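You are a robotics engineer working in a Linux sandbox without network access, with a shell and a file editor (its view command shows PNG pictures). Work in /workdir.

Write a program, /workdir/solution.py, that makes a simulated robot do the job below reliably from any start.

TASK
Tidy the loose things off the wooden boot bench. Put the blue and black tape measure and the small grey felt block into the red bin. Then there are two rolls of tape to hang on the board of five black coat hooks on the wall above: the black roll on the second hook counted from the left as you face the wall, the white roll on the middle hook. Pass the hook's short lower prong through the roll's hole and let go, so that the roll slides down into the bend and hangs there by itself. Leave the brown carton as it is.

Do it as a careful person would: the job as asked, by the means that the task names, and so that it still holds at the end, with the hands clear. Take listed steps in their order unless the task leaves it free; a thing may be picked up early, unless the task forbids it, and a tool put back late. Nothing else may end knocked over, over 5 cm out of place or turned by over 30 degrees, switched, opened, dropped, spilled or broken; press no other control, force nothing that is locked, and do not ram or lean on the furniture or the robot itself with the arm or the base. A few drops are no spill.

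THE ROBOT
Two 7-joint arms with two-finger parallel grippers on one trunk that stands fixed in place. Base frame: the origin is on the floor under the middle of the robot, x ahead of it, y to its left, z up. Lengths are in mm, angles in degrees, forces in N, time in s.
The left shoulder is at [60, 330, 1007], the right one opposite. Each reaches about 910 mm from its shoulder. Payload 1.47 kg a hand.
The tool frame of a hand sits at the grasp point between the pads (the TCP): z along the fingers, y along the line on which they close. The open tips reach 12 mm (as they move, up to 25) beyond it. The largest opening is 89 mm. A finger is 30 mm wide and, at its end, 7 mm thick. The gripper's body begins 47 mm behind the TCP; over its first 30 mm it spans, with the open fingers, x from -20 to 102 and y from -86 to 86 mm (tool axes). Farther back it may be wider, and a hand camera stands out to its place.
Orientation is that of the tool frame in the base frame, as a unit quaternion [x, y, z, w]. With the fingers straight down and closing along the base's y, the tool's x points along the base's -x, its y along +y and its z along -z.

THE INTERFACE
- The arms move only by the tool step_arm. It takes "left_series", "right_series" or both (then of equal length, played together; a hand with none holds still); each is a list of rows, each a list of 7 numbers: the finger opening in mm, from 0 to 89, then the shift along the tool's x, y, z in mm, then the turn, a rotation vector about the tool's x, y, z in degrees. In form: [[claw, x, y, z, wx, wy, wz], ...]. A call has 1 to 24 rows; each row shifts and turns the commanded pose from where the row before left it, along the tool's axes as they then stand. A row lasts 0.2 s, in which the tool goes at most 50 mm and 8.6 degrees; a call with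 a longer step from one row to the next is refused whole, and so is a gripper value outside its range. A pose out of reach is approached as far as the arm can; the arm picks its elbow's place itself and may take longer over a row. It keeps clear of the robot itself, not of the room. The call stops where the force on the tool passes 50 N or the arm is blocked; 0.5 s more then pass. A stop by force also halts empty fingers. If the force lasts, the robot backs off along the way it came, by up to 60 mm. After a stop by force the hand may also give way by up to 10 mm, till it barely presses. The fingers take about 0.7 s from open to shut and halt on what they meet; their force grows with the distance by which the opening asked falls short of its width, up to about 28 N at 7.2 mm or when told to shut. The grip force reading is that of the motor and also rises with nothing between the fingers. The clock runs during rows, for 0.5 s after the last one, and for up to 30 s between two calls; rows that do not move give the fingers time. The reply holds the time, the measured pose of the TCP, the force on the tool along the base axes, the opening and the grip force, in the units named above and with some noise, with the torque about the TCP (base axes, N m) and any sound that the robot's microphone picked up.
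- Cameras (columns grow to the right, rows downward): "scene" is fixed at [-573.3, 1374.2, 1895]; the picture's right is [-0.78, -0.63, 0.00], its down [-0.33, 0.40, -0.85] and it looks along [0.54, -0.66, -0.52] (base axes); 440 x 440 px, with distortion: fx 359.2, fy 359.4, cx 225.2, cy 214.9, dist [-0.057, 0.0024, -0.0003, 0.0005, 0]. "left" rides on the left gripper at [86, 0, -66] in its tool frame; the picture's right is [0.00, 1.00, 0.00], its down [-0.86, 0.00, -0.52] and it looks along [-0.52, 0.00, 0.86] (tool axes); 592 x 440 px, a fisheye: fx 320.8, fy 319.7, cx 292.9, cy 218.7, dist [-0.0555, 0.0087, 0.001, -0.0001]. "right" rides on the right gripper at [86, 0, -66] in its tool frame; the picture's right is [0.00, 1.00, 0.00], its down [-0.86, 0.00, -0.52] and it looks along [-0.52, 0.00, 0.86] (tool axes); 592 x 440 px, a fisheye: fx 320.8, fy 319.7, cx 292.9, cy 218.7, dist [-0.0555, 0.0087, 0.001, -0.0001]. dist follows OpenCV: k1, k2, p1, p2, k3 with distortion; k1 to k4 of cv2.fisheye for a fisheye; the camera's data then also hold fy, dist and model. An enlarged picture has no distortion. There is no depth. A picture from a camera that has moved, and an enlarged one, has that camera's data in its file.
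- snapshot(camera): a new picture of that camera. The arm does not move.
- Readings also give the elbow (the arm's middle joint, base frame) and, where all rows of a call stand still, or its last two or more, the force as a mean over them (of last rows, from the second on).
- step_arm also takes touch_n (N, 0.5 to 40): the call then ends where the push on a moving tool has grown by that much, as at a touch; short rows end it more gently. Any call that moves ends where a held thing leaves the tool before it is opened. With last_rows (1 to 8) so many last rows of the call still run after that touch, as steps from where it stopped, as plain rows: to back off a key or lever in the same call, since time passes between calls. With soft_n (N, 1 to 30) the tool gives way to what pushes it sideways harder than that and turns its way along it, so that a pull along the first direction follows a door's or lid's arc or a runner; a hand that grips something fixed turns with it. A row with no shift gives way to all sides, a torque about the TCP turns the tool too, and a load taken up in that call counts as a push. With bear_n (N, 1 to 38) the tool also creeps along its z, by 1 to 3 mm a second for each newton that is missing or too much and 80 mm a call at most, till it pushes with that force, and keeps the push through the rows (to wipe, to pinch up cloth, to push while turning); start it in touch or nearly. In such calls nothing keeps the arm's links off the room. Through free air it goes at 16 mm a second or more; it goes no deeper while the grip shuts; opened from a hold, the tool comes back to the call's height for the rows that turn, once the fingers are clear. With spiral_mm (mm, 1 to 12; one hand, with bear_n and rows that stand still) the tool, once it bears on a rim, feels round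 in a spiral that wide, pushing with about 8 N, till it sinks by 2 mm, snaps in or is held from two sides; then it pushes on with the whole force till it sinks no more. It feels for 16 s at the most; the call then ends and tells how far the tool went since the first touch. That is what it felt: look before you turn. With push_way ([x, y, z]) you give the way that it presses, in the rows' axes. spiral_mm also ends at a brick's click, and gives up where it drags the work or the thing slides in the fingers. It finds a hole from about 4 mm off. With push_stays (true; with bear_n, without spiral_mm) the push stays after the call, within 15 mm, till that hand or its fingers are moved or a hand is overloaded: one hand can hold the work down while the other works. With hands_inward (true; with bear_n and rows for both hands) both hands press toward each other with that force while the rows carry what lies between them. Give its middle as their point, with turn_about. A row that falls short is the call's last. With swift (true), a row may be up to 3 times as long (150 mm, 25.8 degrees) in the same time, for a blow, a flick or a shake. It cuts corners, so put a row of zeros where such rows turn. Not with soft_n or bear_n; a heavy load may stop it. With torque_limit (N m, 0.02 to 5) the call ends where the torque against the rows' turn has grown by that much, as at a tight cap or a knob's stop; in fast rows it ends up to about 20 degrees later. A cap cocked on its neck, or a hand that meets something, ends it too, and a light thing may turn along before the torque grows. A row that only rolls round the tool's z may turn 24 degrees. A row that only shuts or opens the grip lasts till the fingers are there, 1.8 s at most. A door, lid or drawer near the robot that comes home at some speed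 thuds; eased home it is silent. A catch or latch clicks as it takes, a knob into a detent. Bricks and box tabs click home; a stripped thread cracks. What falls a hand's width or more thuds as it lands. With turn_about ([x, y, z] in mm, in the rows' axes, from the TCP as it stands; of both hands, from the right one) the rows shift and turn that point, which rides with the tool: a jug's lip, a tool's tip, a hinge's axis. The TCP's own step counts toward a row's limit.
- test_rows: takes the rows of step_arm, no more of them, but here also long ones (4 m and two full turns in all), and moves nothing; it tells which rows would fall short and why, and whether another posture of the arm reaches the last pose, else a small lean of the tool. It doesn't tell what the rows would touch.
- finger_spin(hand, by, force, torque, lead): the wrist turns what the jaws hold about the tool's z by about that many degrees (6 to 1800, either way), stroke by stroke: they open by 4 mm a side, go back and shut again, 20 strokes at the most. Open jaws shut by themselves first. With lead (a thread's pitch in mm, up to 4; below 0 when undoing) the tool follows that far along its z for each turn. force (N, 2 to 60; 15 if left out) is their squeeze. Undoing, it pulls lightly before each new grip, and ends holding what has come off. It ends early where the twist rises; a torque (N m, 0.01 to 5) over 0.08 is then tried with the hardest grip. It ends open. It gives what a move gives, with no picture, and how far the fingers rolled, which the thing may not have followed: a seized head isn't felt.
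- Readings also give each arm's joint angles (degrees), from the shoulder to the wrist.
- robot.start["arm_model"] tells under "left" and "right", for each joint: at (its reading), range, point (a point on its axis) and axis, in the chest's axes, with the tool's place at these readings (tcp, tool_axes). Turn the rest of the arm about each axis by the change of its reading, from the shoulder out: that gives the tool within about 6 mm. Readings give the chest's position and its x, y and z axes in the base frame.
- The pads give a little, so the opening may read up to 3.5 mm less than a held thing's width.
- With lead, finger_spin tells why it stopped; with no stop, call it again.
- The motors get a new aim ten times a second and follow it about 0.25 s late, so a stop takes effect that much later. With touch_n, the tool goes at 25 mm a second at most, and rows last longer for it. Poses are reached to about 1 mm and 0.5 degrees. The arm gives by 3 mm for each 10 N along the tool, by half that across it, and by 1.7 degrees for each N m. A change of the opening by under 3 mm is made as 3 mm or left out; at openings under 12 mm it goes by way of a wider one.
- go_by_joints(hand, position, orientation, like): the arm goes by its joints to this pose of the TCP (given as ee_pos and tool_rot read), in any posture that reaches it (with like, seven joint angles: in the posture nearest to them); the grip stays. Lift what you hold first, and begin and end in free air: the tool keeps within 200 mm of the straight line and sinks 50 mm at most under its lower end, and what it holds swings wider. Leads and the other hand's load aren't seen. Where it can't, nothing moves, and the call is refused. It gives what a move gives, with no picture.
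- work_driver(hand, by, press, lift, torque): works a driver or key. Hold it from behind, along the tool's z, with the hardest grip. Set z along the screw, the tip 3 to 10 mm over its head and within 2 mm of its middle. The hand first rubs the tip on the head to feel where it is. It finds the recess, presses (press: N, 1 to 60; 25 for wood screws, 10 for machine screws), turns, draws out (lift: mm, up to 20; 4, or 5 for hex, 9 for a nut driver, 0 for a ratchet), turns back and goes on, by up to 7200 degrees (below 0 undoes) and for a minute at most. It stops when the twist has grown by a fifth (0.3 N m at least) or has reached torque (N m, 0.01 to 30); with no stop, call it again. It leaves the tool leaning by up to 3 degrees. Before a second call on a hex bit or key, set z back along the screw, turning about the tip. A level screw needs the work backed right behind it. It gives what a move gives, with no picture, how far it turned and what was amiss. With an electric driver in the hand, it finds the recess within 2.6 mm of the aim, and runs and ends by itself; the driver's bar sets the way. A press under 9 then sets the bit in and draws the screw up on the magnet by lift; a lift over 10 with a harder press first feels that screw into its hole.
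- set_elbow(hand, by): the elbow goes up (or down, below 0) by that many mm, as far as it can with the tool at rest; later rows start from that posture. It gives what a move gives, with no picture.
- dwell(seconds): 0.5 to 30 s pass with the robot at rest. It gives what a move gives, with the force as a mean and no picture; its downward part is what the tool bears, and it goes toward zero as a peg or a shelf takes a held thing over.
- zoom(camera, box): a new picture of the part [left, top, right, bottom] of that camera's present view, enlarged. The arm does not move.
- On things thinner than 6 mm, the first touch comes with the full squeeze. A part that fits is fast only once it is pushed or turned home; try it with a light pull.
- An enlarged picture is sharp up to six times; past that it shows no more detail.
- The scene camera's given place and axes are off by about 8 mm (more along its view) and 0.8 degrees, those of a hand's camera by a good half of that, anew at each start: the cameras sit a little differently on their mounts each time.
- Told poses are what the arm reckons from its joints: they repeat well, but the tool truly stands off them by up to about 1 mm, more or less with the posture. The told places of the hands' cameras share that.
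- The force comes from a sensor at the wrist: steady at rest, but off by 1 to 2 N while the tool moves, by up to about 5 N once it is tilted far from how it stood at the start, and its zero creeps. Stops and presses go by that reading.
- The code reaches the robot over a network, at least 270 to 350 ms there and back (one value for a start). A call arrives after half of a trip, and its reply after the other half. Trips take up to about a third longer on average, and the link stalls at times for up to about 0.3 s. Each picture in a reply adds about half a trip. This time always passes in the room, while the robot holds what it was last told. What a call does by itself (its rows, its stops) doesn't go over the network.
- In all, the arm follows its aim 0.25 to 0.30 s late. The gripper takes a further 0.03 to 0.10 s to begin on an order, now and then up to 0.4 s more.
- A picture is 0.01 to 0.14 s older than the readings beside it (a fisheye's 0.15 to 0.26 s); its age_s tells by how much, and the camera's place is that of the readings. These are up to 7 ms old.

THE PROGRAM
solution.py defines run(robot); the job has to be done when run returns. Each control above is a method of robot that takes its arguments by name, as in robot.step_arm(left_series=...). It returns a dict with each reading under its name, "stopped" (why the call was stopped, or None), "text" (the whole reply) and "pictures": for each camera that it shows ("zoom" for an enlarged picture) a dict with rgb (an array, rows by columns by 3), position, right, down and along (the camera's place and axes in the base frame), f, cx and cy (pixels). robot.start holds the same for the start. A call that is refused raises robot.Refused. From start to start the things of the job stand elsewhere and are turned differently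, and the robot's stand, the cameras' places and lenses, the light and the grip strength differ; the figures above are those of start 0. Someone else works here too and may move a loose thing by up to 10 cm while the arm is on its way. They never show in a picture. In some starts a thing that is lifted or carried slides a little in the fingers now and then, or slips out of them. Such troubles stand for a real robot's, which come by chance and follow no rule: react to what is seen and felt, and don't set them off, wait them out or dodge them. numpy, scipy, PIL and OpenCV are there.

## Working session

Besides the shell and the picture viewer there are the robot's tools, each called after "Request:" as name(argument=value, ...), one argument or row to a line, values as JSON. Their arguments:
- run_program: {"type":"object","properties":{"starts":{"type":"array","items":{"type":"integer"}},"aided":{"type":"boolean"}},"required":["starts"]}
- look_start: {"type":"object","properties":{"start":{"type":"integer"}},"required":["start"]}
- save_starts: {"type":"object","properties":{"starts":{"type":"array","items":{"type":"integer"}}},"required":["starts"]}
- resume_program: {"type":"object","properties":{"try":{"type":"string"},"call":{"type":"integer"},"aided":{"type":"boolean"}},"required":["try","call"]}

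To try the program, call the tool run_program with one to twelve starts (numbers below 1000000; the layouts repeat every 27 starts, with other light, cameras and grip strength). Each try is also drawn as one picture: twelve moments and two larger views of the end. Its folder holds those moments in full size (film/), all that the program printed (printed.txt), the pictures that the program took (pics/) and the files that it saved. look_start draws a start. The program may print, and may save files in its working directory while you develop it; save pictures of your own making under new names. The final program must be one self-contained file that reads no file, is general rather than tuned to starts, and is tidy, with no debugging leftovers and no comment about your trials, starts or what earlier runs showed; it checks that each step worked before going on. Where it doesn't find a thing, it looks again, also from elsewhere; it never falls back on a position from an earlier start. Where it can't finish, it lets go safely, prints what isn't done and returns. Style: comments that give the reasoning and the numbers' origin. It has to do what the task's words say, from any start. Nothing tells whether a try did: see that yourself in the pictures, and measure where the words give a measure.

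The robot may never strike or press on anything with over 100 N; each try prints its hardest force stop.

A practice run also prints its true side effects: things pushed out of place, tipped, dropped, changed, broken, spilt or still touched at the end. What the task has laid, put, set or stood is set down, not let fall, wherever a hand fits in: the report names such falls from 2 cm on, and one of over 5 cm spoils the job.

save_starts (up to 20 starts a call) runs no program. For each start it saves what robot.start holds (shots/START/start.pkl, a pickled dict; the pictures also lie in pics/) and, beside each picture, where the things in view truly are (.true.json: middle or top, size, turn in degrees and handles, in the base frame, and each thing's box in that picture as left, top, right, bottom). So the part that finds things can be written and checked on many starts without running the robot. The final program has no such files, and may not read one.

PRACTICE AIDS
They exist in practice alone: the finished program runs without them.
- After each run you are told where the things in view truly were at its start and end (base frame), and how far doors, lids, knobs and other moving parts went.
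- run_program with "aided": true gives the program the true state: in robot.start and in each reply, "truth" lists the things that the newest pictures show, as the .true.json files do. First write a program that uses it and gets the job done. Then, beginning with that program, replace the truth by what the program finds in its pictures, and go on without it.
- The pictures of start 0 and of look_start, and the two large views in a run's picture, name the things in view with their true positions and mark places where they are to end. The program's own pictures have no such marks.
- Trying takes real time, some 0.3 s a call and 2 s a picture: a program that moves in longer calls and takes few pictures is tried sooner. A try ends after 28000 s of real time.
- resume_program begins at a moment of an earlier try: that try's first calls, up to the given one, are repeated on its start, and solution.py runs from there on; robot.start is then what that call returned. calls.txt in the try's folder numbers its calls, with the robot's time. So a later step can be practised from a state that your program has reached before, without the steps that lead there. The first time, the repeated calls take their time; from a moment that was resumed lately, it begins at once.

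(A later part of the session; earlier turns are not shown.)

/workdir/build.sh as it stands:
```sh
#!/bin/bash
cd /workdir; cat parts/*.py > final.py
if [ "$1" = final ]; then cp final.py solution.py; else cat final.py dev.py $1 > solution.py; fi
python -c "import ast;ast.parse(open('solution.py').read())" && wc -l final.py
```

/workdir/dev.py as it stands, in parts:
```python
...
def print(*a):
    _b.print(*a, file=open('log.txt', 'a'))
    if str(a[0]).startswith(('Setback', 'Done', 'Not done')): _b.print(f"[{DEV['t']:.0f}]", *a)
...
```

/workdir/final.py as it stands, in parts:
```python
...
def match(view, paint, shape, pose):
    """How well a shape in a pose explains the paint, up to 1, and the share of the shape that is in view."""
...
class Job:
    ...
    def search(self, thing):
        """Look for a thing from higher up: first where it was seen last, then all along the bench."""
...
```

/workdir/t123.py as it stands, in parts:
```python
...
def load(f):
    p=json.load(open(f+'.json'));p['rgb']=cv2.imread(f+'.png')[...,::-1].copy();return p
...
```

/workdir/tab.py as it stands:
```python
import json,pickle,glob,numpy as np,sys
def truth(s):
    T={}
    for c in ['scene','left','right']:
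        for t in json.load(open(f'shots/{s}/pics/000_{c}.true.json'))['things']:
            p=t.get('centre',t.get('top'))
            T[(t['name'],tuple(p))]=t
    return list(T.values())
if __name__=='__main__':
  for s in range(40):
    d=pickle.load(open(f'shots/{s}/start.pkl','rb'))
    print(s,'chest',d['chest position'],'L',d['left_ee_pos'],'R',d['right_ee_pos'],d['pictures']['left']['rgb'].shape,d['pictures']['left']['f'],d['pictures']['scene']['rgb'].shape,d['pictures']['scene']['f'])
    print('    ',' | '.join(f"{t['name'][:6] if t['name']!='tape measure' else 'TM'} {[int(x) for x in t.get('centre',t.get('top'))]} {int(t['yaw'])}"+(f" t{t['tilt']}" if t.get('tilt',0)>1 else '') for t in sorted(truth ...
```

Request:
run_program(
  starts=[540000,540001,540003,540005,540007,540009,540011,540013,540017,540019,540020,540022],
)

```text
start 540000: the program ran to its end; ended at 344 s after 189 calls; force stops 0; side effects: none; picture: runs/039_start540000/film.png
truly, at the start (base frame, mm): tape measure middle [471.0, 275.0, 493.0], turned 41.0 degrees; parts bin middle [607.0, 82.0, 490.0], turned 5.0 degrees; felt block middle [390.0, 451.0, 477.0], turned -19.0 degrees; tape roll middle [134.0, 700.0, 480.0], turned -45.0 degrees; second coat hooks hook top [180.0, 732.0, 1568.0], turned -45.0 degrees; tape roll middle [233.0, 601.0, 480.0], turned -45.0 degrees; third coat hooks hook top [279.0, 633.0, 1568.0], turned -45.0 degrees
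truly, at the end (base frame, mm): tape measure middle [611.0, 31.0, 497.0], turned 65.0 degrees; parts bin middle [607.0, 82.0, 490.0], turned 5.0 degrees; felt block middle [590.0, 118.0, 481.0], turned -41.0 degrees; tape roll middle [181.0, 732.0, 1498.0], turned -45.0 degrees; second coat hooks hook top [180.0, 732.0, 1568.0], turned -45.0 degrees; tape roll middle [280.0, 634.0, 1498.0], turned 43.0 degrees; third coat hooks hook top [279.0, 633.0, 1568.0], turned -45.0 degrees
Done.

start 540001: the program ran to its end; ended at 403 s after 208 calls; force stops 0; side effects: none; picture: runs/039_start540001/film.png
truly, at the start (base frame, mm): tape measure middle [421.0, -97.0, 493.0], turned -38.0 degrees; parts bin middle [477.0, -421.0, 490.0], turned -112.0 degrees; felt block middle [459.0, 41.0, 477.0], turned 88.0 degrees; tape roll middle [590.0, 250.0, 480.0], turned -90.0 degrees; second coat hooks hook top [645.0, 240.0, 1568.0], turned -90.0 degrees; tape roll middle [590.0, 110.0, 480.0], turned -90.0 degrees; third coat hooks hook top [645.0, 100.0, 1568.0], turned -90.0 degrees
truly, at the end (base frame, mm): tape measure middle [519.0, -439.0, 497.0], turned -37.0 degrees; parts bin middle [477.0, -421.0, 490.0], turned -112.0 degrees; felt block middle [448.0, -393.0, 481.0], turned 113.0 degrees; tape roll middle [644.0, 240.0, 1498.0], turned -90.0 degrees; second coat hooks hook top [645.0, 240.0, 1568.0], turned -90.0 degrees; tape roll middle [646.0, 101.0, 1498.0], turned -90.0 degrees; third coat hooks hook top [645.0, 100.0, 1568.0], turned -90.0 degrees
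Done.

start 540003: the program ran to its end; ended at 351 s after 200 calls; force stops 0; side effects: none; picture: runs/039_start540003/film.png
truly, at the start (base frame, mm): tape measure middle [453.0, -124.0, 493.0], turned 53.0 degrees; parts bin middle [453.0, -433.0, 490.0], turned -118.0 degrees; felt block middle [643.0, -70.0, 477.0], turned -65.0 degrees; tape roll middle [590.0, 350.0, 480.0], turned -90.0 degrees; second coat hooks hook top [645.0, 340.0, 1568.0], turned -90.0 degrees; tape roll middle [590.0, 210.0, 480.0], turned -90.0 degrees; third coat hooks hook top [645.0, 200.0, 1568.0], turned -90.0 degrees
truly, at the end (base frame, mm): tape measure middle [493.0, -458.0, 497.0], turned 62.0 degrees; parts bin middle [453.0, -433.0, 490.0], turned -118.0 degrees; felt block middle [433.0, -422.0, 481.0], turned -73.0 degrees; tape roll middle [645.0, 340.0, 1498.0], turned -90.0 degrees; second coat hooks hook top [645.0, 340.0, 1568.0], turned -90.0 degrees; tape roll middle [645.0, 201.0, 1498.0], turned -90.0 degrees; third coat hooks hook top [645.0, 200.0, 1568.0], turned -90.0 degrees
Done.

start 540005: the program ran to its end; ended at 349 s after 198 calls; force stops 0; side effects: none; picture: runs/039_start540005/film.png
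truly, at the start (base frame, mm): tape measure middle [469.0, -155.0, 493.0], turned 111.0 degrees; parts bin middle [472.0, -358.0, 490.0], turned 154.0 degrees; felt block middle [639.0, -221.0, 477.0], turned -153.0 degrees; tape roll middle [590.0, 300.0, 480.0], turned -90.0 degrees; second coat hooks hook top [645.0, 290.0, 1568.0], turned -90.0 degrees; tape roll middle [590.0, 160.0, 480.0], turned -90.0 degrees; third coat hooks hook top [645.0, 150.0, 1568.0], turned -90.0 degrees
truly, at the end (base frame, mm): tape measure middle [453.0, -404.0, 497.0], turned 94.0 degrees; parts bin middle [472.0, -358.0, 490.0], turned 154.0 degrees; felt block middle [502.0, -329.0, 481.0], turned -146.0 degrees; tape roll middle [645.0, 290.0, 1498.0], turned -90.0 degrees; second coat hooks hook top [645.0, 290.0, 1568.0], turned -90.0 degrees; tape roll middle [644.0, 150.0, 1498.0], turned -90.0 degrees; third coat hooks hook top [645.0, 150.0, 1568.0], turned -90.0 degrees
Done.

start 540007: the program ran to its end; ended at 389 s after 213 calls; force stops 0; side effects: none; picture: runs/039_start540007/film.png
truly, at the start (base frame, mm): tape measure middle [596.0, -107.0, 493.0], turned -70.0 degrees; parts bin middle [577.0, -345.0, 490.0], turned -86.0 degrees; felt block middle [422.0, -43.0, 477.0], turned -113.0 degrees; tape roll middle [590.0, 400.0, 480.0], turned -90.0 degrees; second coat hooks hook top [645.0, 390.0, 1568.0], turned -90.0 degrees; tape roll middle [590.0, 260.0, 480.0], turned -90.0 degrees; third coat hooks hook top [645.0, 250.0, 1568.0], turned -90.0 degrees
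truly, at the end (base frame, mm): tape measure middle [613.0, -340.0, 480.0], turned -101.0 degrees; parts bin middle [577.0, -345.0, 490.0], turned -86.0 degrees; felt block middle [529.0, -369.0, 489.0], turned -56.0 degrees; tape roll middle [645.0, 389.0, 1498.0], turned -90.0 degrees; second coat hooks hook top [645.0, 390.0, 1568.0], turned -90.0 degrees; tape roll middle [644.0, 250.0, 1498.0], turned -90.0 degrees; third coat hooks hook top [645.0, 250.0, 1568.0], turned -90.0 degrees
Setback: the tape measure slipped out of the fingers.
Setback: the felt block slipped out of the fingers.
Done.

start 540009: the program ran to its end; ended at 331 s after 190 calls; force stops 0; side effects: none; picture: runs/039_start540009/film.png
truly, at the start (base frame, mm): tape measure middle [479.0, -248.0, 493.0], turned -160.0 degrees; parts bin middle [539.0, -449.0, 490.0], turned -24.0 degrees; felt block middle [603.0, 24.0, 477.0], turned 141.0 degrees; tape roll middle [540.0, 300.0, 480.0], turned -90.0 degrees; second coat hooks hook top [595.0, 290.0, 1568.0], turned -90.0 degrees; tape roll middle [540.0, 160.0, 480.0], turned -90.0 degrees; third coat hooks hook top [595.0, 150.0, 1568.0], turned -90.0 degrees
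truly, at the end (base frame, mm): tape measure middle [519.0, -493.0, 497.0], turned -143.0 degrees; parts bin middle [539.0, -449.0, 490.0], turned -24.0 degrees; felt block middle [533.0, -421.0, 481.0], turned 141.0 degrees; tape roll middle [595.0, 290.0, 1498.0], turned -90.0 degrees; second coat hooks hook top [595.0, 290.0, 1568.0], turned -90.0 degrees; tape roll middle [595.0, 150.0, 1498.0], turned -90.0 degrees; third coat hooks hook top [595.0, 150.0, 1568.0], turned -90.0 degrees
Done.

start 540011: the program ran to its end; ended at 359 s after 204 calls; force stops 0; side effects: none; picture: runs/039_start540011/film.png
truly, at the start (base frame, mm): tape measure middle [539.0, 0.0, 493.0], turned 27.0 degrees; parts bin middle [655.0, -384.0, 490.0], turned 98.0 degrees; felt block middle [628.0, 32.0, 477.0], turned 103.0 degrees; tape roll middle [740.0, 400.0, 480.0], turned -90.0 degrees; second coat hooks hook top [795.0, 390.0, 1568.0], turned -90.0 degrees; tape roll middle [740.0, 260.0, 480.0], turned -90.0 degrees; third coat hooks hook top [795.0, 250.0, 1568.0], turned -90.0 degrees
truly, at the end (base frame, mm): tape measure middle [607.0, -391.0, 497.0], turned 24.0 degrees; parts bin middle [655.0, -384.0, 490.0], turned 98.0 degrees; felt block middle [692.0, -379.0, 481.0], turned 99.0 degrees; tape roll middle [794.0, 390.0, 1498.0], turned -89.0 degrees; second coat hooks hook top [795.0, 390.0, 1568.0], turned -90.0 degrees; tape roll middle [795.0, 249.0, 1498.0], turned -77.0 degrees; third coat hooks hook top [795.0, 250.0, 1568.0], turned -90.0 degrees
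Done.

start 540013: the program ran to its end; ended at 344 s after 191 calls; force stops 0; side effects: none; picture: runs/039_start540013/film.png
truly, at the start (base frame, mm): tape measure middle [611.0, -118.0, 493.0], turned 175.0 degrees; parts bin middle [629.0, -390.0, 490.0], turned 169.0 degrees; felt block middle [479.0, 142.0, 477.0], turned -96.0 degrees; tape roll middle [640.0, 400.0, 480.0], turned -90.0 degrees; second coat hooks hook top [695.0, 390.0, 1568.0], turned -90.0 degrees; tape roll middle [640.0, 260.0, 480.0], turned -90.0 degrees; third coat hooks hook top [695.0, 250.0, 1568.0], turned -90.0 degrees
truly, at the end (base frame, mm): tape measure middle [619.0, -436.0, 497.0], turned 170.0 degrees; parts bin middle [629.0, -390.0, 490.0], turned 169.0 degrees; felt block middle [629.0, -377.0, 481.0], turned -100.0 degrees; tape roll middle [695.0, 390.0, 1498.0], turned -90.0 degrees; second coat hooks hook top [695.0, 390.0, 1568.0], turned -90.0 degrees; tape roll middle [695.0, 250.0, 1498.0], turned -90.0 degrees; third coat hooks hook top [695.0, 250.0, 1568.0], turned -90.0 degrees
Done.

start 540017: the program ran to its end; ended at 386 s after 207 calls; force stops 0; side effects: none; picture: runs/039_start540017/film.png
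truly, at the start (base frame, mm): tape measure middle [478.0, -136.0, 493.0], turned -178.0 degrees; parts bin middle [430.0, -550.0, 490.0], turned -30.0 degrees; felt block middle [619.0, -106.0, 477.0], turned 177.0 degrees; tape roll middle [590.0, 150.0, 480.0], turned -90.0 degrees; second coat hooks hook top [645.0, 140.0, 1568.0], turned -90.0 degrees; tape roll middle [590.0, 10.0, 480.0], turned -90.0 degrees; third coat hooks hook top [645.0, 0.0, 1568.0], turned -90.0 degrees
truly, at the end (base frame, mm): tape measure middle [405.0, -594.0, 497.0], turned -150.0 degrees; parts bin middle [430.0, -550.0, 490.0], turned -30.0 degrees; felt block middle [451.0, -518.0, 481.0], turned -166.0 degrees; tape roll middle [644.0, 140.0, 1498.0], turned -90.0 degrees; second coat hooks hook top [645.0, 140.0, 1568.0], turned -90.0 degrees; tape roll middle [646.0, 0.0, 1498.0], turned -90.0 degrees; third coat hooks hook top [645.0, 0.0, 1568.0], turned -90.0 degrees
Done.

start 540019: the program ran to its end; ended at 331 s after 193 calls; force stops 0; side effects: none; picture: runs/039_start540019/film.png
truly, at the start (base frame, mm): tape measure middle [392.0, 24.0, 493.0], turned 52.0 degrees; parts bin middle [521.0, -463.0, 490.0], turned -131.0 degrees; felt block middle [547.0, -13.0, 477.0], turned 95.0 degrees; tape roll middle [590.0, 350.0, 480.0], turned -90.0 degrees; second coat hooks hook top [645.0, 340.0, 1568.0], turned -90.0 degrees; tape roll middle [590.0, 210.0, 480.0], turned -90.0 degrees; third coat hooks hook top [645.0, 200.0, 1568.0], turned -90.0 degrees
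truly, at the end (base frame, mm): tape measure middle [556.0, -495.0, 497.0], turned 49.0 degrees; parts bin middle [521.0, -463.0, 490.0], turned -131.0 degrees; felt block middle [491.0, -442.0, 481.0], turned 109.0 degrees; tape roll middle [645.0, 339.0, 1498.0], turned -90.0 degrees; second coat hooks hook top [645.0, 340.0, 1568.0], turned -90.0 degrees; tape roll middle [643.0, 201.0, 1498.0], turned -90.0 degrees; third coat hooks hook top [645.0, 200.0, 1568.0], turned -90.0 degrees
Done.

start 540020: the program ran to its end; ended at 337 s after 191 calls; force stops 0; side effects: none; picture: runs/039_start540020/film.png
truly, at the start (base frame, mm): tape measure middle [558.0, -144.0, 493.0], turned 149.0 degrees; parts bin middle [454.0, -382.0, 490.0], turned 43.0 degrees; felt block middle [385.0, -101.0, 477.0], turned 109.0 degrees; tape roll middle [590.0, 300.0, 480.0], turned -90.0 degrees; second coat hooks hook top [645.0, 290.0, 1568.0], turned -90.0 degrees; tape roll middle [590.0, 160.0, 480.0], turned -90.0 degrees; third coat hooks hook top [645.0, 150.0, 1568.0], turned -90.0 degrees
truly, at the end (base frame, mm): tape measure middle [488.0, -418.0, 497.0], turned 149.0 degrees; parts bin middle [454.0, -382.0, 490.0], turned 43.0 degrees; felt block middle [424.0, -350.0, 481.0], turned 133.0 degrees; tape roll middle [644.0, 290.0, 1498.0], turned -90.0 degrees; second coat hooks hook top [645.0, 290.0, 1568.0], turned -90.0 degrees; tape roll middle [646.0, 150.0, 1498.0], turned -90.0 degrees; third coat hooks hook top [645.0, 150.0, 1568.0], turned -90.0 degrees
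Done.

start 540022: the program ran to its end; ended at 325 s after 198 calls; force stops 0; side effects: none; picture: runs/039_start540022/film.png
truly, at the start (base frame, mm): tape measure middle [292.0, -348.0, 493.0], turned 67.0 degrees; parts bin middle [78.0, -671.0, 490.0], turned -49.0 degrees; felt block middle [382.0, -611.0, 477.0], turned 136.0 degrees; tape roll middle [665.0, -240.0, 480.0], turned -135.0 degrees; second coat hooks hook top [697.0, -286.0, 1568.0], turned -135.0 degrees; tape roll middle [566.0, -339.0, 480.0], turned -135.0 degrees; third coat hooks hook top [598.0, -385.0, 1568.0], turned -135.0 degrees
truly, at the end (base frame, mm): tape measure middle [43.0, -703.0, 497.0], turned 72.0 degrees; parts bin middle [78.0, -671.0, 490.0], turned -49.0 degrees; felt block middle [116.0, -660.0, 481.0], turned 71.0 degrees; tape roll middle [695.0, -287.0, 1498.0], turned -120.0 degrees; second coat hooks hook top [697.0, -286.0, 1568.0], turned -135.0 degrees; tape roll middle [597.0, -385.0, 1498.0], turned -134.0 degrees; third coat hooks hook top [598.0, -385.0, 1568.0], turned -135.0 degrees
Done.
```

Request:
run_program(
  starts=[540024,540025,540026,810015,810012,810016,810011,810000],
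)

```text
start 540024: the program ran to its end; ended at 443 s after 220 calls; force stops 0; side effects: none; picture: runs/040_start540024/film.png
truly, at the start (base frame, mm): tape measure middle [548.0, -94.0, 493.0], turned 17.0 degrees; parts bin middle [451.0, -369.0, 490.0], turned -3.0 degrees; felt block middle [534.0, 271.0, 477.0], turned -113.0 degrees; tape roll middle [640.0, 400.0, 480.0], turned -90.0 degrees; second coat hooks hook top [695.0, 390.0, 1568.0], turned -90.0 degrees; tape roll middle [640.0, 260.0, 480.0], turned -90.0 degrees; third coat hooks hook top [695.0, 250.0, 1568.0], turned -90.0 degrees
truly, at the end (base frame, mm): tape measure middle [447.0, -416.0, 497.0], turned -3.0 degrees; parts bin middle [451.0, -369.0, 490.0], turned -3.0 degrees; felt block middle [456.0, -332.0, 481.0], turned -122.0 degrees; tape roll middle [696.0, 390.0, 1498.0], turned -90.0 degrees; second coat hooks hook top [695.0, 390.0, 1568.0], turned -90.0 degrees; tape roll middle [694.0, 250.0, 1498.0], turned -90.0 degrees; third coat hooks hook top [695.0, 250.0, 1568.0], turned -90.0 degrees
Done.

start 540025: the program ran to its end; ended at 361 s after 190 calls; force stops 0; side effects: none; picture: runs/040_start540025/film.png
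truly, at the start (base frame, mm): tape measure middle [613.0, -24.0, 493.0], turned -164.0 degrees; parts bin middle [542.0, -333.0, 490.0], turned -64.0 degrees; felt block middle [444.0, 189.0, 477.0], turned 136.0 degrees; tape roll middle [590.0, 350.0, 480.0], turned -90.0 degrees; second coat hooks hook top [645.0, 340.0, 1568.0], turned -90.0 degrees; tape roll middle [590.0, 210.0, 480.0], turned -90.0 degrees; third coat hooks hook top [645.0, 200.0, 1568.0], turned -90.0 degrees
truly, at the end (base frame, mm): tape measure middle [499.0, -354.0, 497.0], turned -168.0 degrees; parts bin middle [542.0, -333.0, 490.0], turned -64.0 degrees; felt block middle [568.0, -304.0, 481.0], turned 87.0 degrees; tape roll middle [646.0, 340.0, 1498.0], turned -90.0 degrees; second coat hooks hook top [645.0, 340.0, 1568.0], turned -90.0 degrees; tape roll middle [645.0, 200.0, 1498.0], turned -90.0 degrees; third coat hooks hook top [645.0, 200.0, 1568.0], turned -90.0 degrees
Done.

start 540026: the program ran to its end; ended at 382 s after 207 calls; force stops 0; side effects: none; picture: runs/040_start540026/film.png
truly, at the start (base frame, mm): tape measure middle [710.0, -395.0, 493.0], turned -141.0 degrees; parts bin middle [569.0, -622.0, 490.0], turned 45.0 degrees; felt block middle [526.0, -102.0, 477.0], turned -7.0 degrees; tape roll middle [640.0, 100.0, 480.0], turned -90.0 degrees; second coat hooks hook top [695.0, 90.0, 1568.0], turned -90.0 degrees; tape roll middle [640.0, -40.0, 480.0], turned -90.0 degrees; third coat hooks hook top [695.0, -50.0, 1568.0], turned -90.0 degrees
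truly, at the end (base frame, mm): tape measure middle [604.0, -657.0, 497.0], turned -164.0 degrees; parts bin middle [569.0, -622.0, 490.0], turned 45.0 degrees; felt block middle [541.0, -597.0, 481.0], turned -14.0 degrees; tape roll middle [696.0, 89.0, 1498.0], turned -90.0 degrees; second coat hooks hook top [695.0, 90.0, 1568.0], turned -90.0 degrees; tape roll middle [695.0, -49.0, 1498.0], turned -90.0 degrees; third coat hooks hook top [695.0, -50.0, 1568.0], turned -90.0 degrees
Done.

start 810015: the program ran to its end; ended at 341 s after 193 calls; force stops 0; side effects: none; picture: runs/040_start810015/film.png
truly, at the start (base frame, mm): tape measure middle [276.0, 444.0, 493.0], turned 140.0 degrees; parts bin middle [659.0, 160.0, 490.0], turned 158.0 degrees; felt block middle [443.0, 297.0, 477.0], turned 99.0 degrees; tape roll middle [170.0, 735.0, 480.0], turned -45.0 degrees; second coat hooks hook top [216.0, 767.0, 1568.0], turned -45.0 degrees; tape roll middle [269.0, 636.0, 480.0], turned -45.0 degrees; third coat hooks hook top [315.0, 668.0, 1568.0], turned -45.0 degrees
truly, at the end (base frame, mm): tape measure middle [640.0, 116.0, 497.0], turned 143.0 degrees; parts bin middle [659.0, 160.0, 490.0], turned 158.0 degrees; felt block middle [666.0, 181.0, 481.0], turned 69.0 degrees; tape roll middle [216.0, 766.0, 1498.0], turned -45.0 degrees; second coat hooks hook top [216.0, 767.0, 1568.0], turned -45.0 degrees; tape roll middle [314.0, 668.0, 1498.0], turned -58.0 degrees; third coat hooks hook top [315.0, 668.0, 1568.0], turned -45.0 degrees
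Done.

start 810012: the program ran to its end; ended at 452 s after 253 calls; force stops 0; side effects: none; picture: runs/040_start810012/film.png
truly, at the start (base frame, mm): tape measure middle [607.0, 320.0, 493.0], turned -75.0 degrees; parts bin middle [509.0, 65.0, 490.0], turned 35.0 degrees; felt block middle [390.0, 519.0, 477.0], turned 139.0 degrees; tape roll middle [134.0, 700.0, 480.0], turned -45.0 degrees; second coat hooks hook top [180.0, 732.0, 1568.0], turned -45.0 degrees; tape roll middle [233.0, 601.0, 480.0], turned -45.0 degrees; third coat hooks hook top [279.0, 633.0, 1568.0], turned -45.0 degrees
truly, at the end (base frame, mm): tape measure middle [505.0, 117.0, 497.0], turned -85.0 degrees; parts bin middle [509.0, 65.0, 490.0], turned 35.0 degrees; felt block middle [537.0, 28.0, 481.0], turned 125.0 degrees; tape roll middle [181.0, 731.0, 1498.0], turned -45.0 degrees; second coat hooks hook top [180.0, 732.0, 1568.0], turned -45.0 degrees; tape roll middle [279.0, 633.0, 1498.0], turned 42.0 degrees; third coat hooks hook top [279.0, 633.0, 1568.0], turned -45.0 degrees
Setback: the hand touched something on its way down to the felt block.
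Setback: the hand touched something on its way down to the felt block.
Setback: the hand touched something on its way down to the felt block.
Done.

start 810016: the program ran to its end; ended at 388 s after 223 calls; force stops 0; side effects: none; picture: runs/040_start810016/film.png
truly, at the start (base frame, mm): tape measure middle [613.0, -96.0, 493.0], turned 179.0 degrees; parts bin middle [539.0, -315.0, 490.0], turned 175.0 degrees; felt block middle [508.0, 219.0, 477.0], turned -178.0 degrees; tape roll middle [540.0, 500.0, 480.0], turned -90.0 degrees; second coat hooks hook top [595.0, 490.0, 1568.0], turned -90.0 degrees; tape roll middle [540.0, 360.0, 480.0], turned -90.0 degrees; third coat hooks hook top [595.0, 350.0, 1568.0], turned -90.0 degrees
truly, at the end (base frame, mm): tape measure middle [531.0, -361.0, 497.0], turned 175.0 degrees; parts bin middle [539.0, -315.0, 490.0], turned 175.0 degrees; felt block middle [539.0, -306.0, 481.0], turned 175.0 degrees; tape roll middle [594.0, 490.0, 1498.0], turned -89.0 degrees; second coat hooks hook top [595.0, 490.0, 1568.0], turned -90.0 degrees; tape roll middle [595.0, 350.0, 1498.0], turned -90.0 degrees; third coat hooks hook top [595.0, 350.0, 1568.0], turned -90.0 degrees
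Setback: the felt block slipped out of the fingers.
Done.

start 810011: the program ran to its end; ended at 353 s after 193 calls; force stops 0; side effects: none; picture: runs/040_start810011/film.png
truly, at the start (base frame, mm): tape measure middle [539.0, 0.0, 493.0], turned 27.0 degrees; parts bin middle [655.0, -384.0, 490.0], turned 98.0 degrees; felt block middle [628.0, 32.0, 477.0], turned 103.0 degrees; tape roll middle [740.0, 400.0, 480.0], turned -90.0 degrees; second coat hooks hook top [795.0, 390.0, 1568.0], turned -90.0 degrees; tape roll middle [740.0, 260.0, 480.0], turned -90.0 degrees; third coat hooks hook top [795.0, 250.0, 1568.0], turned -90.0 degrees
truly, at the end (base frame, mm): tape measure middle [610.0, -389.0, 497.0], turned 24.0 degrees; parts bin middle [655.0, -384.0, 490.0], turned 98.0 degrees; felt block middle [703.0, -376.0, 481.0], turned 99.0 degrees; tape roll middle [793.0, 390.0, 1498.0], turned -90.0 degrees; second coat hooks hook top [795.0, 390.0, 1568.0], turned -90.0 degrees; tape roll middle [795.0, 250.0, 1498.0], turned -90.0 degrees; third coat hooks hook top [795.0, 250.0, 1568.0], turned -90.0 degrees
Done.

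start 810000: the program ran to its end; ended at 349 s after 200 calls; force stops 0; side effects: none; picture: runs/040_start810000/film.png
truly, at the start (base frame, mm): tape measure middle [471.0, 275.0, 493.0], turned 41.0 degrees; parts bin middle [607.0, 82.0, 490.0], turned 5.0 degrees; felt block middle [390.0, 451.0, 477.0], turned -19.0 degrees; tape roll middle [134.0, 700.0, 480.0], turned -45.0 degrees; second coat hooks hook top [180.0, 732.0, 1568.0], turned -45.0 degrees; tape roll middle [233.0, 601.0, 480.0], turned -45.0 degrees; third coat hooks hook top [279.0, 633.0, 1568.0], turned -45.0 degrees
truly, at the end (base frame, mm): tape measure middle [610.0, 33.0, 497.0], turned 64.0 degrees; parts bin middle [607.0, 82.0, 490.0], turned 5.0 degrees; felt block middle [590.0, 117.0, 481.0], turned -40.0 degrees; tape roll middle [182.0, 735.0, 1498.0], turned -45.0 degrees; second coat hooks hook top [180.0, 732.0, 1568.0], turned -45.0 degrees; tape roll middle [280.0, 633.0, 1498.0], turned 45.0 degrees; third coat hooks hook top [279.0, 633.0, 1568.0], turned -45.0 degrees
Done.
```

```bash
cd /workdir/runs/040_start810012 && sed -n 20,95p calls.txt | tr '\n' ';'; echo; ls pics | grep png | tr '\n' ' '; python -c "
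import cv2, numpy as np, glob
F=[f for f in sorted(glob.glob('pics/*_left.png'))][4:16]
ims=[]
for f in F:
    im=cv2.imread(f);cv2.putText(im,f[5:8],(40,30),0,0.9,(0,255,255),2);ims.append(im)
cv2.imwrite('/workdir/v81.png', cv2.resize(np.vstack([np.hstack(ims[i:i+4]) for i in (0,4,8)]),None,fx=0.8,fy=0.8,interpolation=cv2.INTER_AREA))
"
```

```text
20 41.4 s step_arm;21 44.9 s step_arm;22 48.2 s step_arm;23 49.6 s dwell;24 50.8 s step_arm;25 52.9 s step_arm;26 53.3 s snapshot;27 63.0 s step_arm;28 64.6 s set_elbow;29 65.9 s step_arm;30 67.3 s step_arm;31 67.7 s snapshot;32 72.0 s step_arm;33 73.1 s step_arm;34 74.1 s step_arm;35 79.2 s step_arm;36 81.0 s step_arm;37 83.4 s step_arm;38 87.1 s step_arm;39 89.3 s step_arm;40 91.1 s step_arm;41 93.2 s step_arm;42 94.3 s step_arm;43 94.6 s snapshot;44 101.2 s step_arm;45 103.7 s step_arm;46 105.2 s set_elbow;47 108.1 s step_arm;48 109.3 s set_elbow;49 110.7 s step_arm;50 111.0 s snapshot;51 113.1 s step_arm;52 114.2 s step_arm;53 115.2 s step_arm;54 116.4 s step_arm;55 117.9 s step_arm;56 120.1 s step_arm;57 121.5 s set_elbow;58 124.0 s step_arm;59 125.1 s step_arm;60 126.5 s step_arm;61 126.8 s snapshot;62 132.8 s step_arm;63 135.9 s step_arm;64 137.6 s set_elbow;65 139.4 s step_arm;66 140.7 s step_arm;67 141.1 s snapshot;68 143.5 s step_arm;69 144.6 s step_arm;70 145.6 s step_arm;71 146.9 s step_arm;72 148.4 s step_arm;73 150.1 s step_arm;74 151.8 s set_elbow;75 154.9 s step_arm;76 155.9 s step_arm;77 157.4 s step_arm;78 157.7 s snapshot;79 164.2 s step_arm;80 166.6 s step_arm;81 167.8 s set_elbow;82 170.2 s step_arm;83 171.5 s set_elbow;84 173.0 s step_arm;85 173.3 s snapshot;86 176.5 s step_arm;87 177.6 s step_arm;88 178.6 s step_arm;89 184.3 s step_arm;90 186.3 s step_arm;91 188.8 s step_arm;92 189.2 s snapshot;93 190.9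 s step_arm;94 195.6 s step_arm;95 196.7 s set_elbow;
000_left.png 000_right.png 000_scene.png 008_left.png 017_left.png 022_left.png 033_left.png 040_left.png 056_left.png 065_left.png 078_left.png 086_left.png 099_left.png 107_left.png 116_left.png 122_left.png 131_left.png 141_left.png 150_left.png 162_left.png 166_left.png 206_left.png 213_left.png 218_left.png 230_left.png 234_left.png 279_left.png 286_left.png 
```

View /workdir/v81.png

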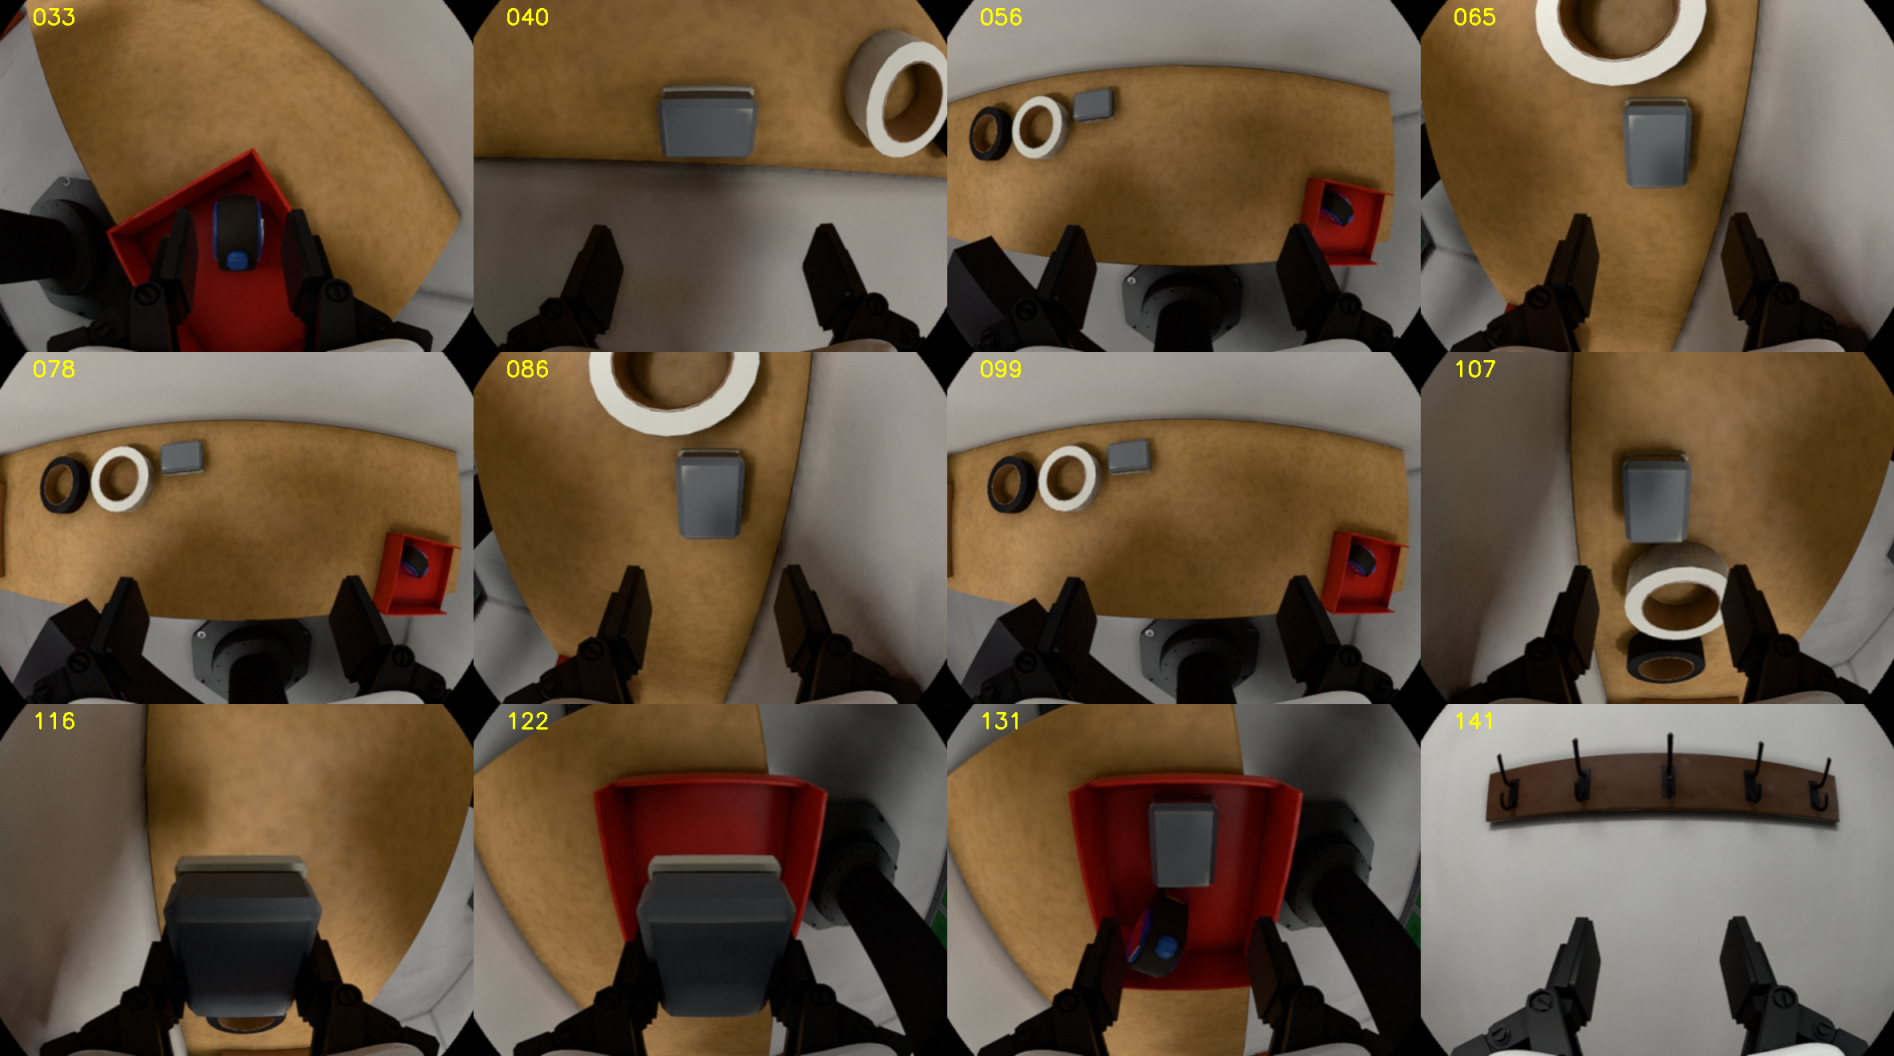

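```bash
cd /workdir && cat > solution.py <<'EOF'
def run(robot):
    print(robot.start.get("stopped"))
    print("\n".join(l for l in robot.start.get("text", "").split("\n") if l.startswith(("left", "time"))))
EOF
```

```text
(no output)
```

Request:
resume_program(
  try="040_start810012",
  call=49,
)

```text
start 810012: the program ran to its end; ended at 111 s after 0 calls; force stops 0; side effects: none; picture: runs/041_start810012/film.png
truly, at the start (base frame, mm): tape measure middle [607.0, 320.0, 493.0], turned -75.0 degrees; parts bin middle [509.0, 65.0, 490.0], turned 35.0 degrees; felt block middle [390.0, 519.0, 477.0], turned 139.0 degrees; tape roll middle [134.0, 700.0, 480.0], turned -45.0 degrees; second coat hooks hook top [180.0, 732.0, 1568.0], turned -45.0 degrees; tape roll middle [233.0, 601.0, 480.0], turned -45.0 degrees; third coat hooks hook top [279.0, 633.0, 1568.0], turned -45.0 degrees
truly, at the end (base frame, mm): tape measure middle [505.0, 117.0, 497.0], turned -85.0 degrees; parts bin middle [509.0, 65.0, 490.0], turned 35.0 degrees; felt block middle [332.0, 549.0, 477.0], turned 139.0 degrees; tape roll middle [134.0, 700.0, 480.0], turned -45.0 degrees; second coat hooks hook top [180.0, 732.0, 1568.0], turned -45.0 degrees; tape roll middle [233.0, 601.0, 480.0], turned -45.0 degrees; third coat hooks hook top [279.0, 633.0, 1568.0], turned -45.0 degrees
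None
time: 110.7
left_ee_pos: [332.5, 549.2, 602.4]
left_tool_rot: [0.352, 0.936, 0.003, 0.001]
left_contact_force: [-2.8, -3.1, 1.1]
left_moment: [0.25, -0.22, -0.02]
left_gripper_width: 61.6
left_gripper_force: 0.1
left_joint angles: [26.0, 62.0, -47.8, 136.2, 99.5, 41.2, 35.2]
left_elbow: [323.8, 243.9, 1113.0]
left joints allow a turn about the tool's z of: [230.0, -140.0]
```

Request:
resume_program(
  try="040_start810012",
  call=53,
)

```text
start 810012: the program ran to its end; ended at 115 s after 0 calls; force stops 0; side effects: none; picture: runs/042_start810012/film.png
truly, at the start (base frame, mm): tape measure middle [607.0, 320.0, 493.0], turned -75.0 degrees; parts bin middle [509.0, 65.0, 490.0], turned 35.0 degrees; felt block middle [390.0, 519.0, 477.0], turned 139.0 degrees; tape roll middle [134.0, 700.0, 480.0], turned -45.0 degrees; second coat hooks hook top [180.0, 732.0, 1568.0], turned -45.0 degrees; tape roll middle [233.0, 601.0, 480.0], turned -45.0 degrees; third coat hooks hook top [279.0, 633.0, 1568.0], turned -45.0 degrees
truly, at the end (base frame, mm): tape measure middle [505.0, 117.0, 497.0], turned -85.0 degrees; parts bin middle [509.0, 65.0, 490.0], turned 35.0 degrees; felt block middle [332.0, 549.0, 477.0], turned 139.0 degrees; tape roll middle [134.0, 700.0, 480.0], turned -45.0 degrees; second coat hooks hook top [180.0, 732.0, 1568.0], turned -45.0 degrees; tape roll middle [233.0, 601.0, 480.0], turned -45.0 degrees; third coat hooks hook top [279.0, 633.0, 1568.0], turned -45.0 degrees
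None
time: 115.2
left_ee_pos: [324.2, 557.1, 601.4]
left_tool_rot: [0.354, 0.935, 0.001, -0.001]
left_contact_force: [-3.2, -7.5, 3.0]
left_moment: [0.59, -0.32, -0.25]
left_gripper_width: 61.2
left_gripper_force: 0.1
left_joint angles: [24.5, 62.6, -48.1, 136.2, 99.4, 41.9, 33.3]
left_elbow: [327.8, 250.9, 1111.0]
left joints allow a turn about the tool's z of: [210.0, -140.0]
```

Request:
resume_program(
  try="040_start810012",
  call=54,
)

```text
start 810012: the program ran to its end; ended at 117 s after 0 calls; force stops 0; side effects: none; picture: runs/043_start810012/film.png
truly, at the start (base frame, mm): tape measure middle [607.0, 320.0, 493.0], turned -75.0 degrees; parts bin middle [509.0, 65.0, 490.0], turned 35.0 degrees; felt block middle [390.0, 519.0, 477.0], turned 139.0 degrees; tape roll middle [134.0, 700.0, 480.0], turned -45.0 degrees; second coat hooks hook top [180.0, 732.0, 1568.0], turned -45.0 degrees; tape roll middle [233.0, 601.0, 480.0], turned -45.0 degrees; third coat hooks hook top [279.0, 633.0, 1568.0], turned -45.0 degrees
truly, at the end (base frame, mm): tape measure middle [505.0, 117.0, 497.0], turned -85.0 degrees; parts bin middle [509.0, 65.0, 490.0], turned 35.0 degrees; felt block middle [332.0, 549.0, 477.0], turned 139.0 degrees; tape roll middle [134.0, 700.0, 480.0], turned -45.0 degrees; second coat hooks hook top [180.0, 732.0, 1568.0], turned -45.0 degrees; tape roll middle [233.0, 601.0, 480.0], turned -45.0 degrees; third coat hooks hook top [279.0, 633.0, 1568.0], turned -45.0 degrees
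stopped in row 2 (left hand): the force on the tool changed by as much as was asked; the commanded pose now lies on the row's line, as far along as the tool got
time: 116.4
left_ee_pos: [323.6, 557.8, 601.0]
left_tool_rot: [0.351, 0.936, 0.003, 0.0]
left_contact_force: [-3.3, -4.0, 1.3]
left_moment: [0.28, -0.26, -0.08]
left_gripper_width: 61.6
left_gripper_force: 0.1
left_joint angles: [24.3, 62.5, -47.9, 136.2, 99.7, 41.7, 33.3]
left_elbow: [327.8, 251.9, 1111.0]
left joints allow a turn about the tool's z of: [210.0, -140.0]
```

Request:
resume_program(
  try="040_start810012",
  call=71,
)

```text
start 810012: the program ran to its end; ended at 147 s after 0 calls; force stops 0; side effects: none; picture: runs/044_start810012/film.png
truly, at the start (base frame, mm): tape measure middle [607.0, 320.0, 493.0], turned -75.0 degrees; parts bin middle [509.0, 65.0, 490.0], turned 35.0 degrees; felt block middle [390.0, 519.0, 477.0], turned 139.0 degrees; tape roll middle [134.0, 700.0, 480.0], turned -45.0 degrees; second coat hooks hook top [180.0, 732.0, 1568.0], turned -45.0 degrees; tape roll middle [233.0, 601.0, 480.0], turned -45.0 degrees; third coat hooks hook top [279.0, 633.0, 1568.0], turned -45.0 degrees
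truly, at the end (base frame, mm): tape measure middle [505.0, 117.0, 497.0], turned -85.0 degrees; parts bin middle [509.0, 65.0, 490.0], turned 35.0 degrees; felt block middle [332.0, 549.0, 477.0], turned 139.0 degrees; tape roll middle [134.0, 700.0, 480.0], turned -45.0 degrees; second coat hooks hook top [180.0, 732.0, 1568.0], turned -45.0 degrees; tape roll middle [233.0, 601.0, 480.0], turned -45.0 degrees; third coat hooks hook top [279.0, 633.0, 1568.0], turned -45.0 degrees
stopped in row 2 (left hand): the force on the tool changed by as much as was asked; the commanded pose now lies on the row's line, as far along as the tool got
time: 146.9
left_ee_pos: [330.6, 551.8, 603.6]
left_tool_rot: [0.347, 0.934, -0.029, 0.083]
left_contact_force: [-3.4, -4.5, 1.8]
left_moment: [0.36, -0.34, -0.03]
left_gripper_width: 61.6
left_gripper_force: 0.1
left_joint angles: [26.1, 68.3, -54.7, 137.6, 107.2, 59.4, 27.1]
left_elbow: [332.8, 243.9, 1087.0]
left joints allow a turn about the tool's z of: [220.0, -150.0]
```

```bash
cd /workdir && ./build.sh final && python - <<'EOF'
import glob,re,numpy as np,pickle
E=[]
for f in glob.glob('runs/0[23][1-8]*/log.txt'):
    if not re.match(r'runs/0(25|26|27|28|31)',f): continue
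    S=pickle.load(open(f.replace('log.txt','S.pkl'),'rb'))
    for l in open(f):
        m=re.search(r'look#(\d+) wall ([\d.]+) ([-\d.]+)',l)
        if m:
            k,d=int(m[1]),float(m[2]);s=S[k];t=round(d/50)*50;yaw=np.radians(round(float(m[3])/45)*45)
            n=np.array([np.cos(yaw),np.sin(yaw),0]);p=s['tool'][:3,3]
            w=S[k+1]['wall'] if k+1<len(S) else None
            if w is None or p[2]>700: continue
            est=(w[:3,3]-p)@w[:3,0];E.append((est-(t-p@n),t-p@n))
E=np.array(E);print(len(E))
for lo,hi in((0,110),(110,160),(160,250),(250,500)):
    e=E[(E[:,1]>=lo)&(E[:,1]<hi),0];print(lo,hi,len(e),np.percentile(e,[0,5,50,95,99,100]).round(1))
EOF
cat mock.py | head -120
```

```text
1651 final.py
590
0 110 84 [-2.5  1.   2.7  6.2  7.7  8. ]
110 160 234 [-1.3 -0.   2.   5.2  5.8  6.4]
160 250 163 [-3.7 -1.7  1.8  6.5  7.4  7.8]
250 500 109 [-4.2 -2.6  2.3  6.8  8.5  8.7]
import pickle,sys,time,builtins
exec(open('final.py').read())
from tab import truth
np.set_printoptions(precision=1,suppress=True,linewidth=220)
V='-v' in sys.argv
class Mock:
    class Refused(Exception): pass
    def __init__(s,d):
        s.start=d;s.ch={n:Chain(d,n) for n in('left','right')};s.q={n:np.array(d[n+'_joint angles']) for n in s.ch};s.w={n:88.8 for n in s.ch};s.t=0;s.hold=30;s.n=[0,0];s.low=99;s.log=[];s.carry={}
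    def reply(s,stopped=None):
        r={'stopped':stopped}
        for n in s.ch:
            p=s.ch[n].pose(s.q[n]);r.update({n+'_ee_pos':origin(p),n+'_tool_rot':Rotation.from_matrix(p[:3,:3]).as_quat(),n+'_gripper_width':s.w[n],n+'_joint angles':s.q[n],n+'_contact_force':[0,0,0]})
        return r
    def note(s,n,Q):
        arm=s.job.arms[n=='right'];m=s.job.space(arm,arm.load,False).margin(Q).min();s.low=min(s.low,m);return m
    def step_arm(s,touch_n=None,**k):
        (n,rows),=k.items();n=n.split('_')[0];p=s.ch[n].pose(s.q[n]);P=[]
        for r in rows: p=p@twist(r[1:]);P.append(p)
        Q=s.ch[n].track(s.q[n],P);m=s.note(n,Q);s.q[n]=np.clip(s.ch[n].track(Q[-1]+R.normal(0,len(rows)/8,7),[p])[-1],s.ch[n].low,s.ch[n].high);s.t+=.85+.2*len(rows);s.w[n]=rows[-1][0] or s.hold
        ld=s.job.arms[n=='right'].load
        if ld and len(rows)>5 and not touch_n: s.carry.setdefault(ld[0].name[:2],[]).append(origin(np.array(P)))
        if V and len(rows)>5: print('      rows',n,len(rows),origin(P[-1]).round(),'margin',round(m))
        return s.reply('touch' if touch_n==3 and origin(P[-1]@s.job.arms[n=='right'].load[1])[2]<462 else None)
    def set_elbow(s,hand,by):
        ch=s.ch[hand];q=s.q[hand];pose=ch.pose(q);z=ch.elbow_height(q)+by;Q=[q]
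        for _ in range(100):
            if (z-ch.elbow_height(q))*np.sign(by)<5: break
            g=np.array([ch.elbow_height(q+e)-ch.elbow_height(q) for e in np.eye(7)]);n=ch.track(q+unit(g)*np.sign(by),[pose])[-1]-q
            q=ch.track(q+2*unit(n),[pose])[-1];Q.append(q)
        if V and s.note(hand,np.array(Q))<-20: print('ELB',z,np.c_[np.array(Q),ch.elbow_height(np.array(Q))][::2].round())
        m=s.note(hand,np.array(Q));s.q[hand]=q;s.t+=1.2+len(Q)*.02;s.n[bool(s.job.arms[hand=='right'].load)]+=1
        if V: print('      elbow',hand,round(by),q.round(),'margin',round(m))
        return s.reply()
    def dwell(s,seconds): s.t+=.85;return s.reply()
R=np.random.default_rng(1)
class J(Job):
    def look(s,arm):
        s.robot.t+=1.5;seen=[]
        for t,p in s.true.items():
            if arm.load and arm.load[0] is t or t in s.hung: continue
            if t.pose is not None and t.seen_from==CLOSE and t is not s.bin: s.true[t]=p=t.pose
            if norm(origin(p)-origin(arm.pose))<500: t.shape=t.shapes[0];t.pose=p@shift(*R.normal(0,1,2));t.seen_from=200;t.last_place=origin(p);seen.append(t)
        return seen
    def plan(s,thing,d):
        t0=time.process_time()
        try: r=super().plan(thing,d)
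        except NoWay: s.notes.append('NOWAY '+thing.name);raise
        s.robot.hold=r[1].width;l=inverse(s.room.wall)@r[1].pose
        s.notes.append(f"{thing.name[:2]}:{r[0].side[0]}{round(r[1].cost)}")
        if V: print('  plan',thing.name,r[0].side,'lean',round(np.degrees(np.arccos(np.clip(-l[2,2],-1,1)))),'yaw',round(np.degrees(np.arctan2(l[0,1],-l[1,1]))),'cost',round(r[1].cost),'onward',len(r[2].costs),r[2].costs.min().round(),'cpu',round(time.process_time()-t0,1))
        return r
    def travel(s,arm,work,*a,**k):
        t0=time.process_time();r=super().travel(arm,work,*a,**k)
        if V: print('    travel',arm.side,origin(work[0]).round(),r,'cpu',round(time.process_time()-t0,1))
        if not r: s.notes.append('x')
        return r
    def measure_grip(s,arm):
        if not getattr(s,'piv',None) is arm.load[0]: s.piv=arm.load[0];arm.load=arm.load[0],spin(Y,R.uniform(-3,9)*PIV)@arm.load[1]@shift(z=R.uniform(-10,0))
    def thread(s,arm,hook): arm.follow([threading_pose(hook,HOME)@inverse(arm.load[1])],5);s.robot.t+=35;return True
PIV=1
import copy;PROB=[];STAT=[];_route=Space.route
def route(s,a,t):
    t0=time.process_time();r=_route(s,a,t)
    if r is not None: STAT.append((norm(np.diff(np.vstack([a,r[0]]),axis=0)).sum(),norm(t.postures-a).min(),len(r[0]),time.process_time()-t0))
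    if V: print('    route',r and len(r[0]),round(time.process_time()-t0,1))
    if r is None: PROB.append((st,copy.deepcopy(s),a,t,r is not None))
    return r
Space.route=route
_drive=Arm.drive
def drive(s,*a):
    q0=s.angles.copy();r=_drive(s,*a)
    if not r:
        job.notes.append('~')
        if V: print('   CUT moved',norm(s.angles-q0).round(1),len(a[0]))
    return r
Arm.drive=drive
Arm_view=Arm.view
Arm.view=lambda s,picture=None: picture and Arm_view(s,picture)
def refit_rack(v,r,d): return r,np.ones(5)
def find_rack(v,w): return RACK,5
def refit_roll(v,g): return g[len(g)//2],1
for st in eval(sys.argv[1]):
    SEED=st//100;RANDOM=np.random.default_rng(st);R=np.random.default_rng(st+1)
    d=pickle.load(open(f'shots/{st%100}/start.pkl','rb'));m=Mock(d);job=J(m);m.job=job;job.notes=[];t0=time.process_time();job.first_look()
    T=truth(st%100);h=[t for t in T if 'third' in t['name']][0];RACK=shift(*h['top'])@spin(Z,h['yaw']+90)@shift(-5.7,0,-32)
    job.room.wall=spin(Z,h['yaw']+90)@shift(np.array(h['top'])@turn(Z,h['yaw']+90)[:,0]+55,0,460)
    rolls=sorted([t for t in T if t['name']=='tape roll'],key=lambda t:-carry(inverse(RACK),t['centre'])[1]);g=lambda n:[t for t in T if t['name']==n][0]
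    P=lambda t:shift(*t['centre'][:2],460)@spin(Z,t['yaw'])
    job.true={job.bin:P(g('parts bin')),job.black:P(rolls[0]),job.white:P(rolls[1]),job.measure:P(g('tape measure')),job.block:P(g('felt block'))}
    steps={'tm':lambda:job.stow(job.measure),'bl':lambda:job.stow(job.block),'b':lambda:job.hang(job.black),'w':lambda:job.hang(job.white),'p':job.park_both}
    miss=[n for n,f in steps.items() if not job.attempt(f,tries=3)]
    print(st,'MISSING' if miss else 'ok',miss,'t',round(m.t),'swings',m.n,'low',round(m.low),'cpu',round(time.process_time()-t0),'out',sum(int(a.is_out()) for a in job.arms),{k:(round(norm(np.diff(np.vstack(v),axis=0)).sum()/10),round(np.vstack(v)[:,2].max()) if k in('ta','fe') else 0) for k,v in m.carry.items()}.values().__repr__()[12:-1].replace(' ',''),' '.join(job.notes),flush=True)
if '-p' in sys.argv: pickle.dump(PROB,open(sys.argv[-1],'wb'))
print(np.mean(STAT,0),np.max(STAT,0))
```

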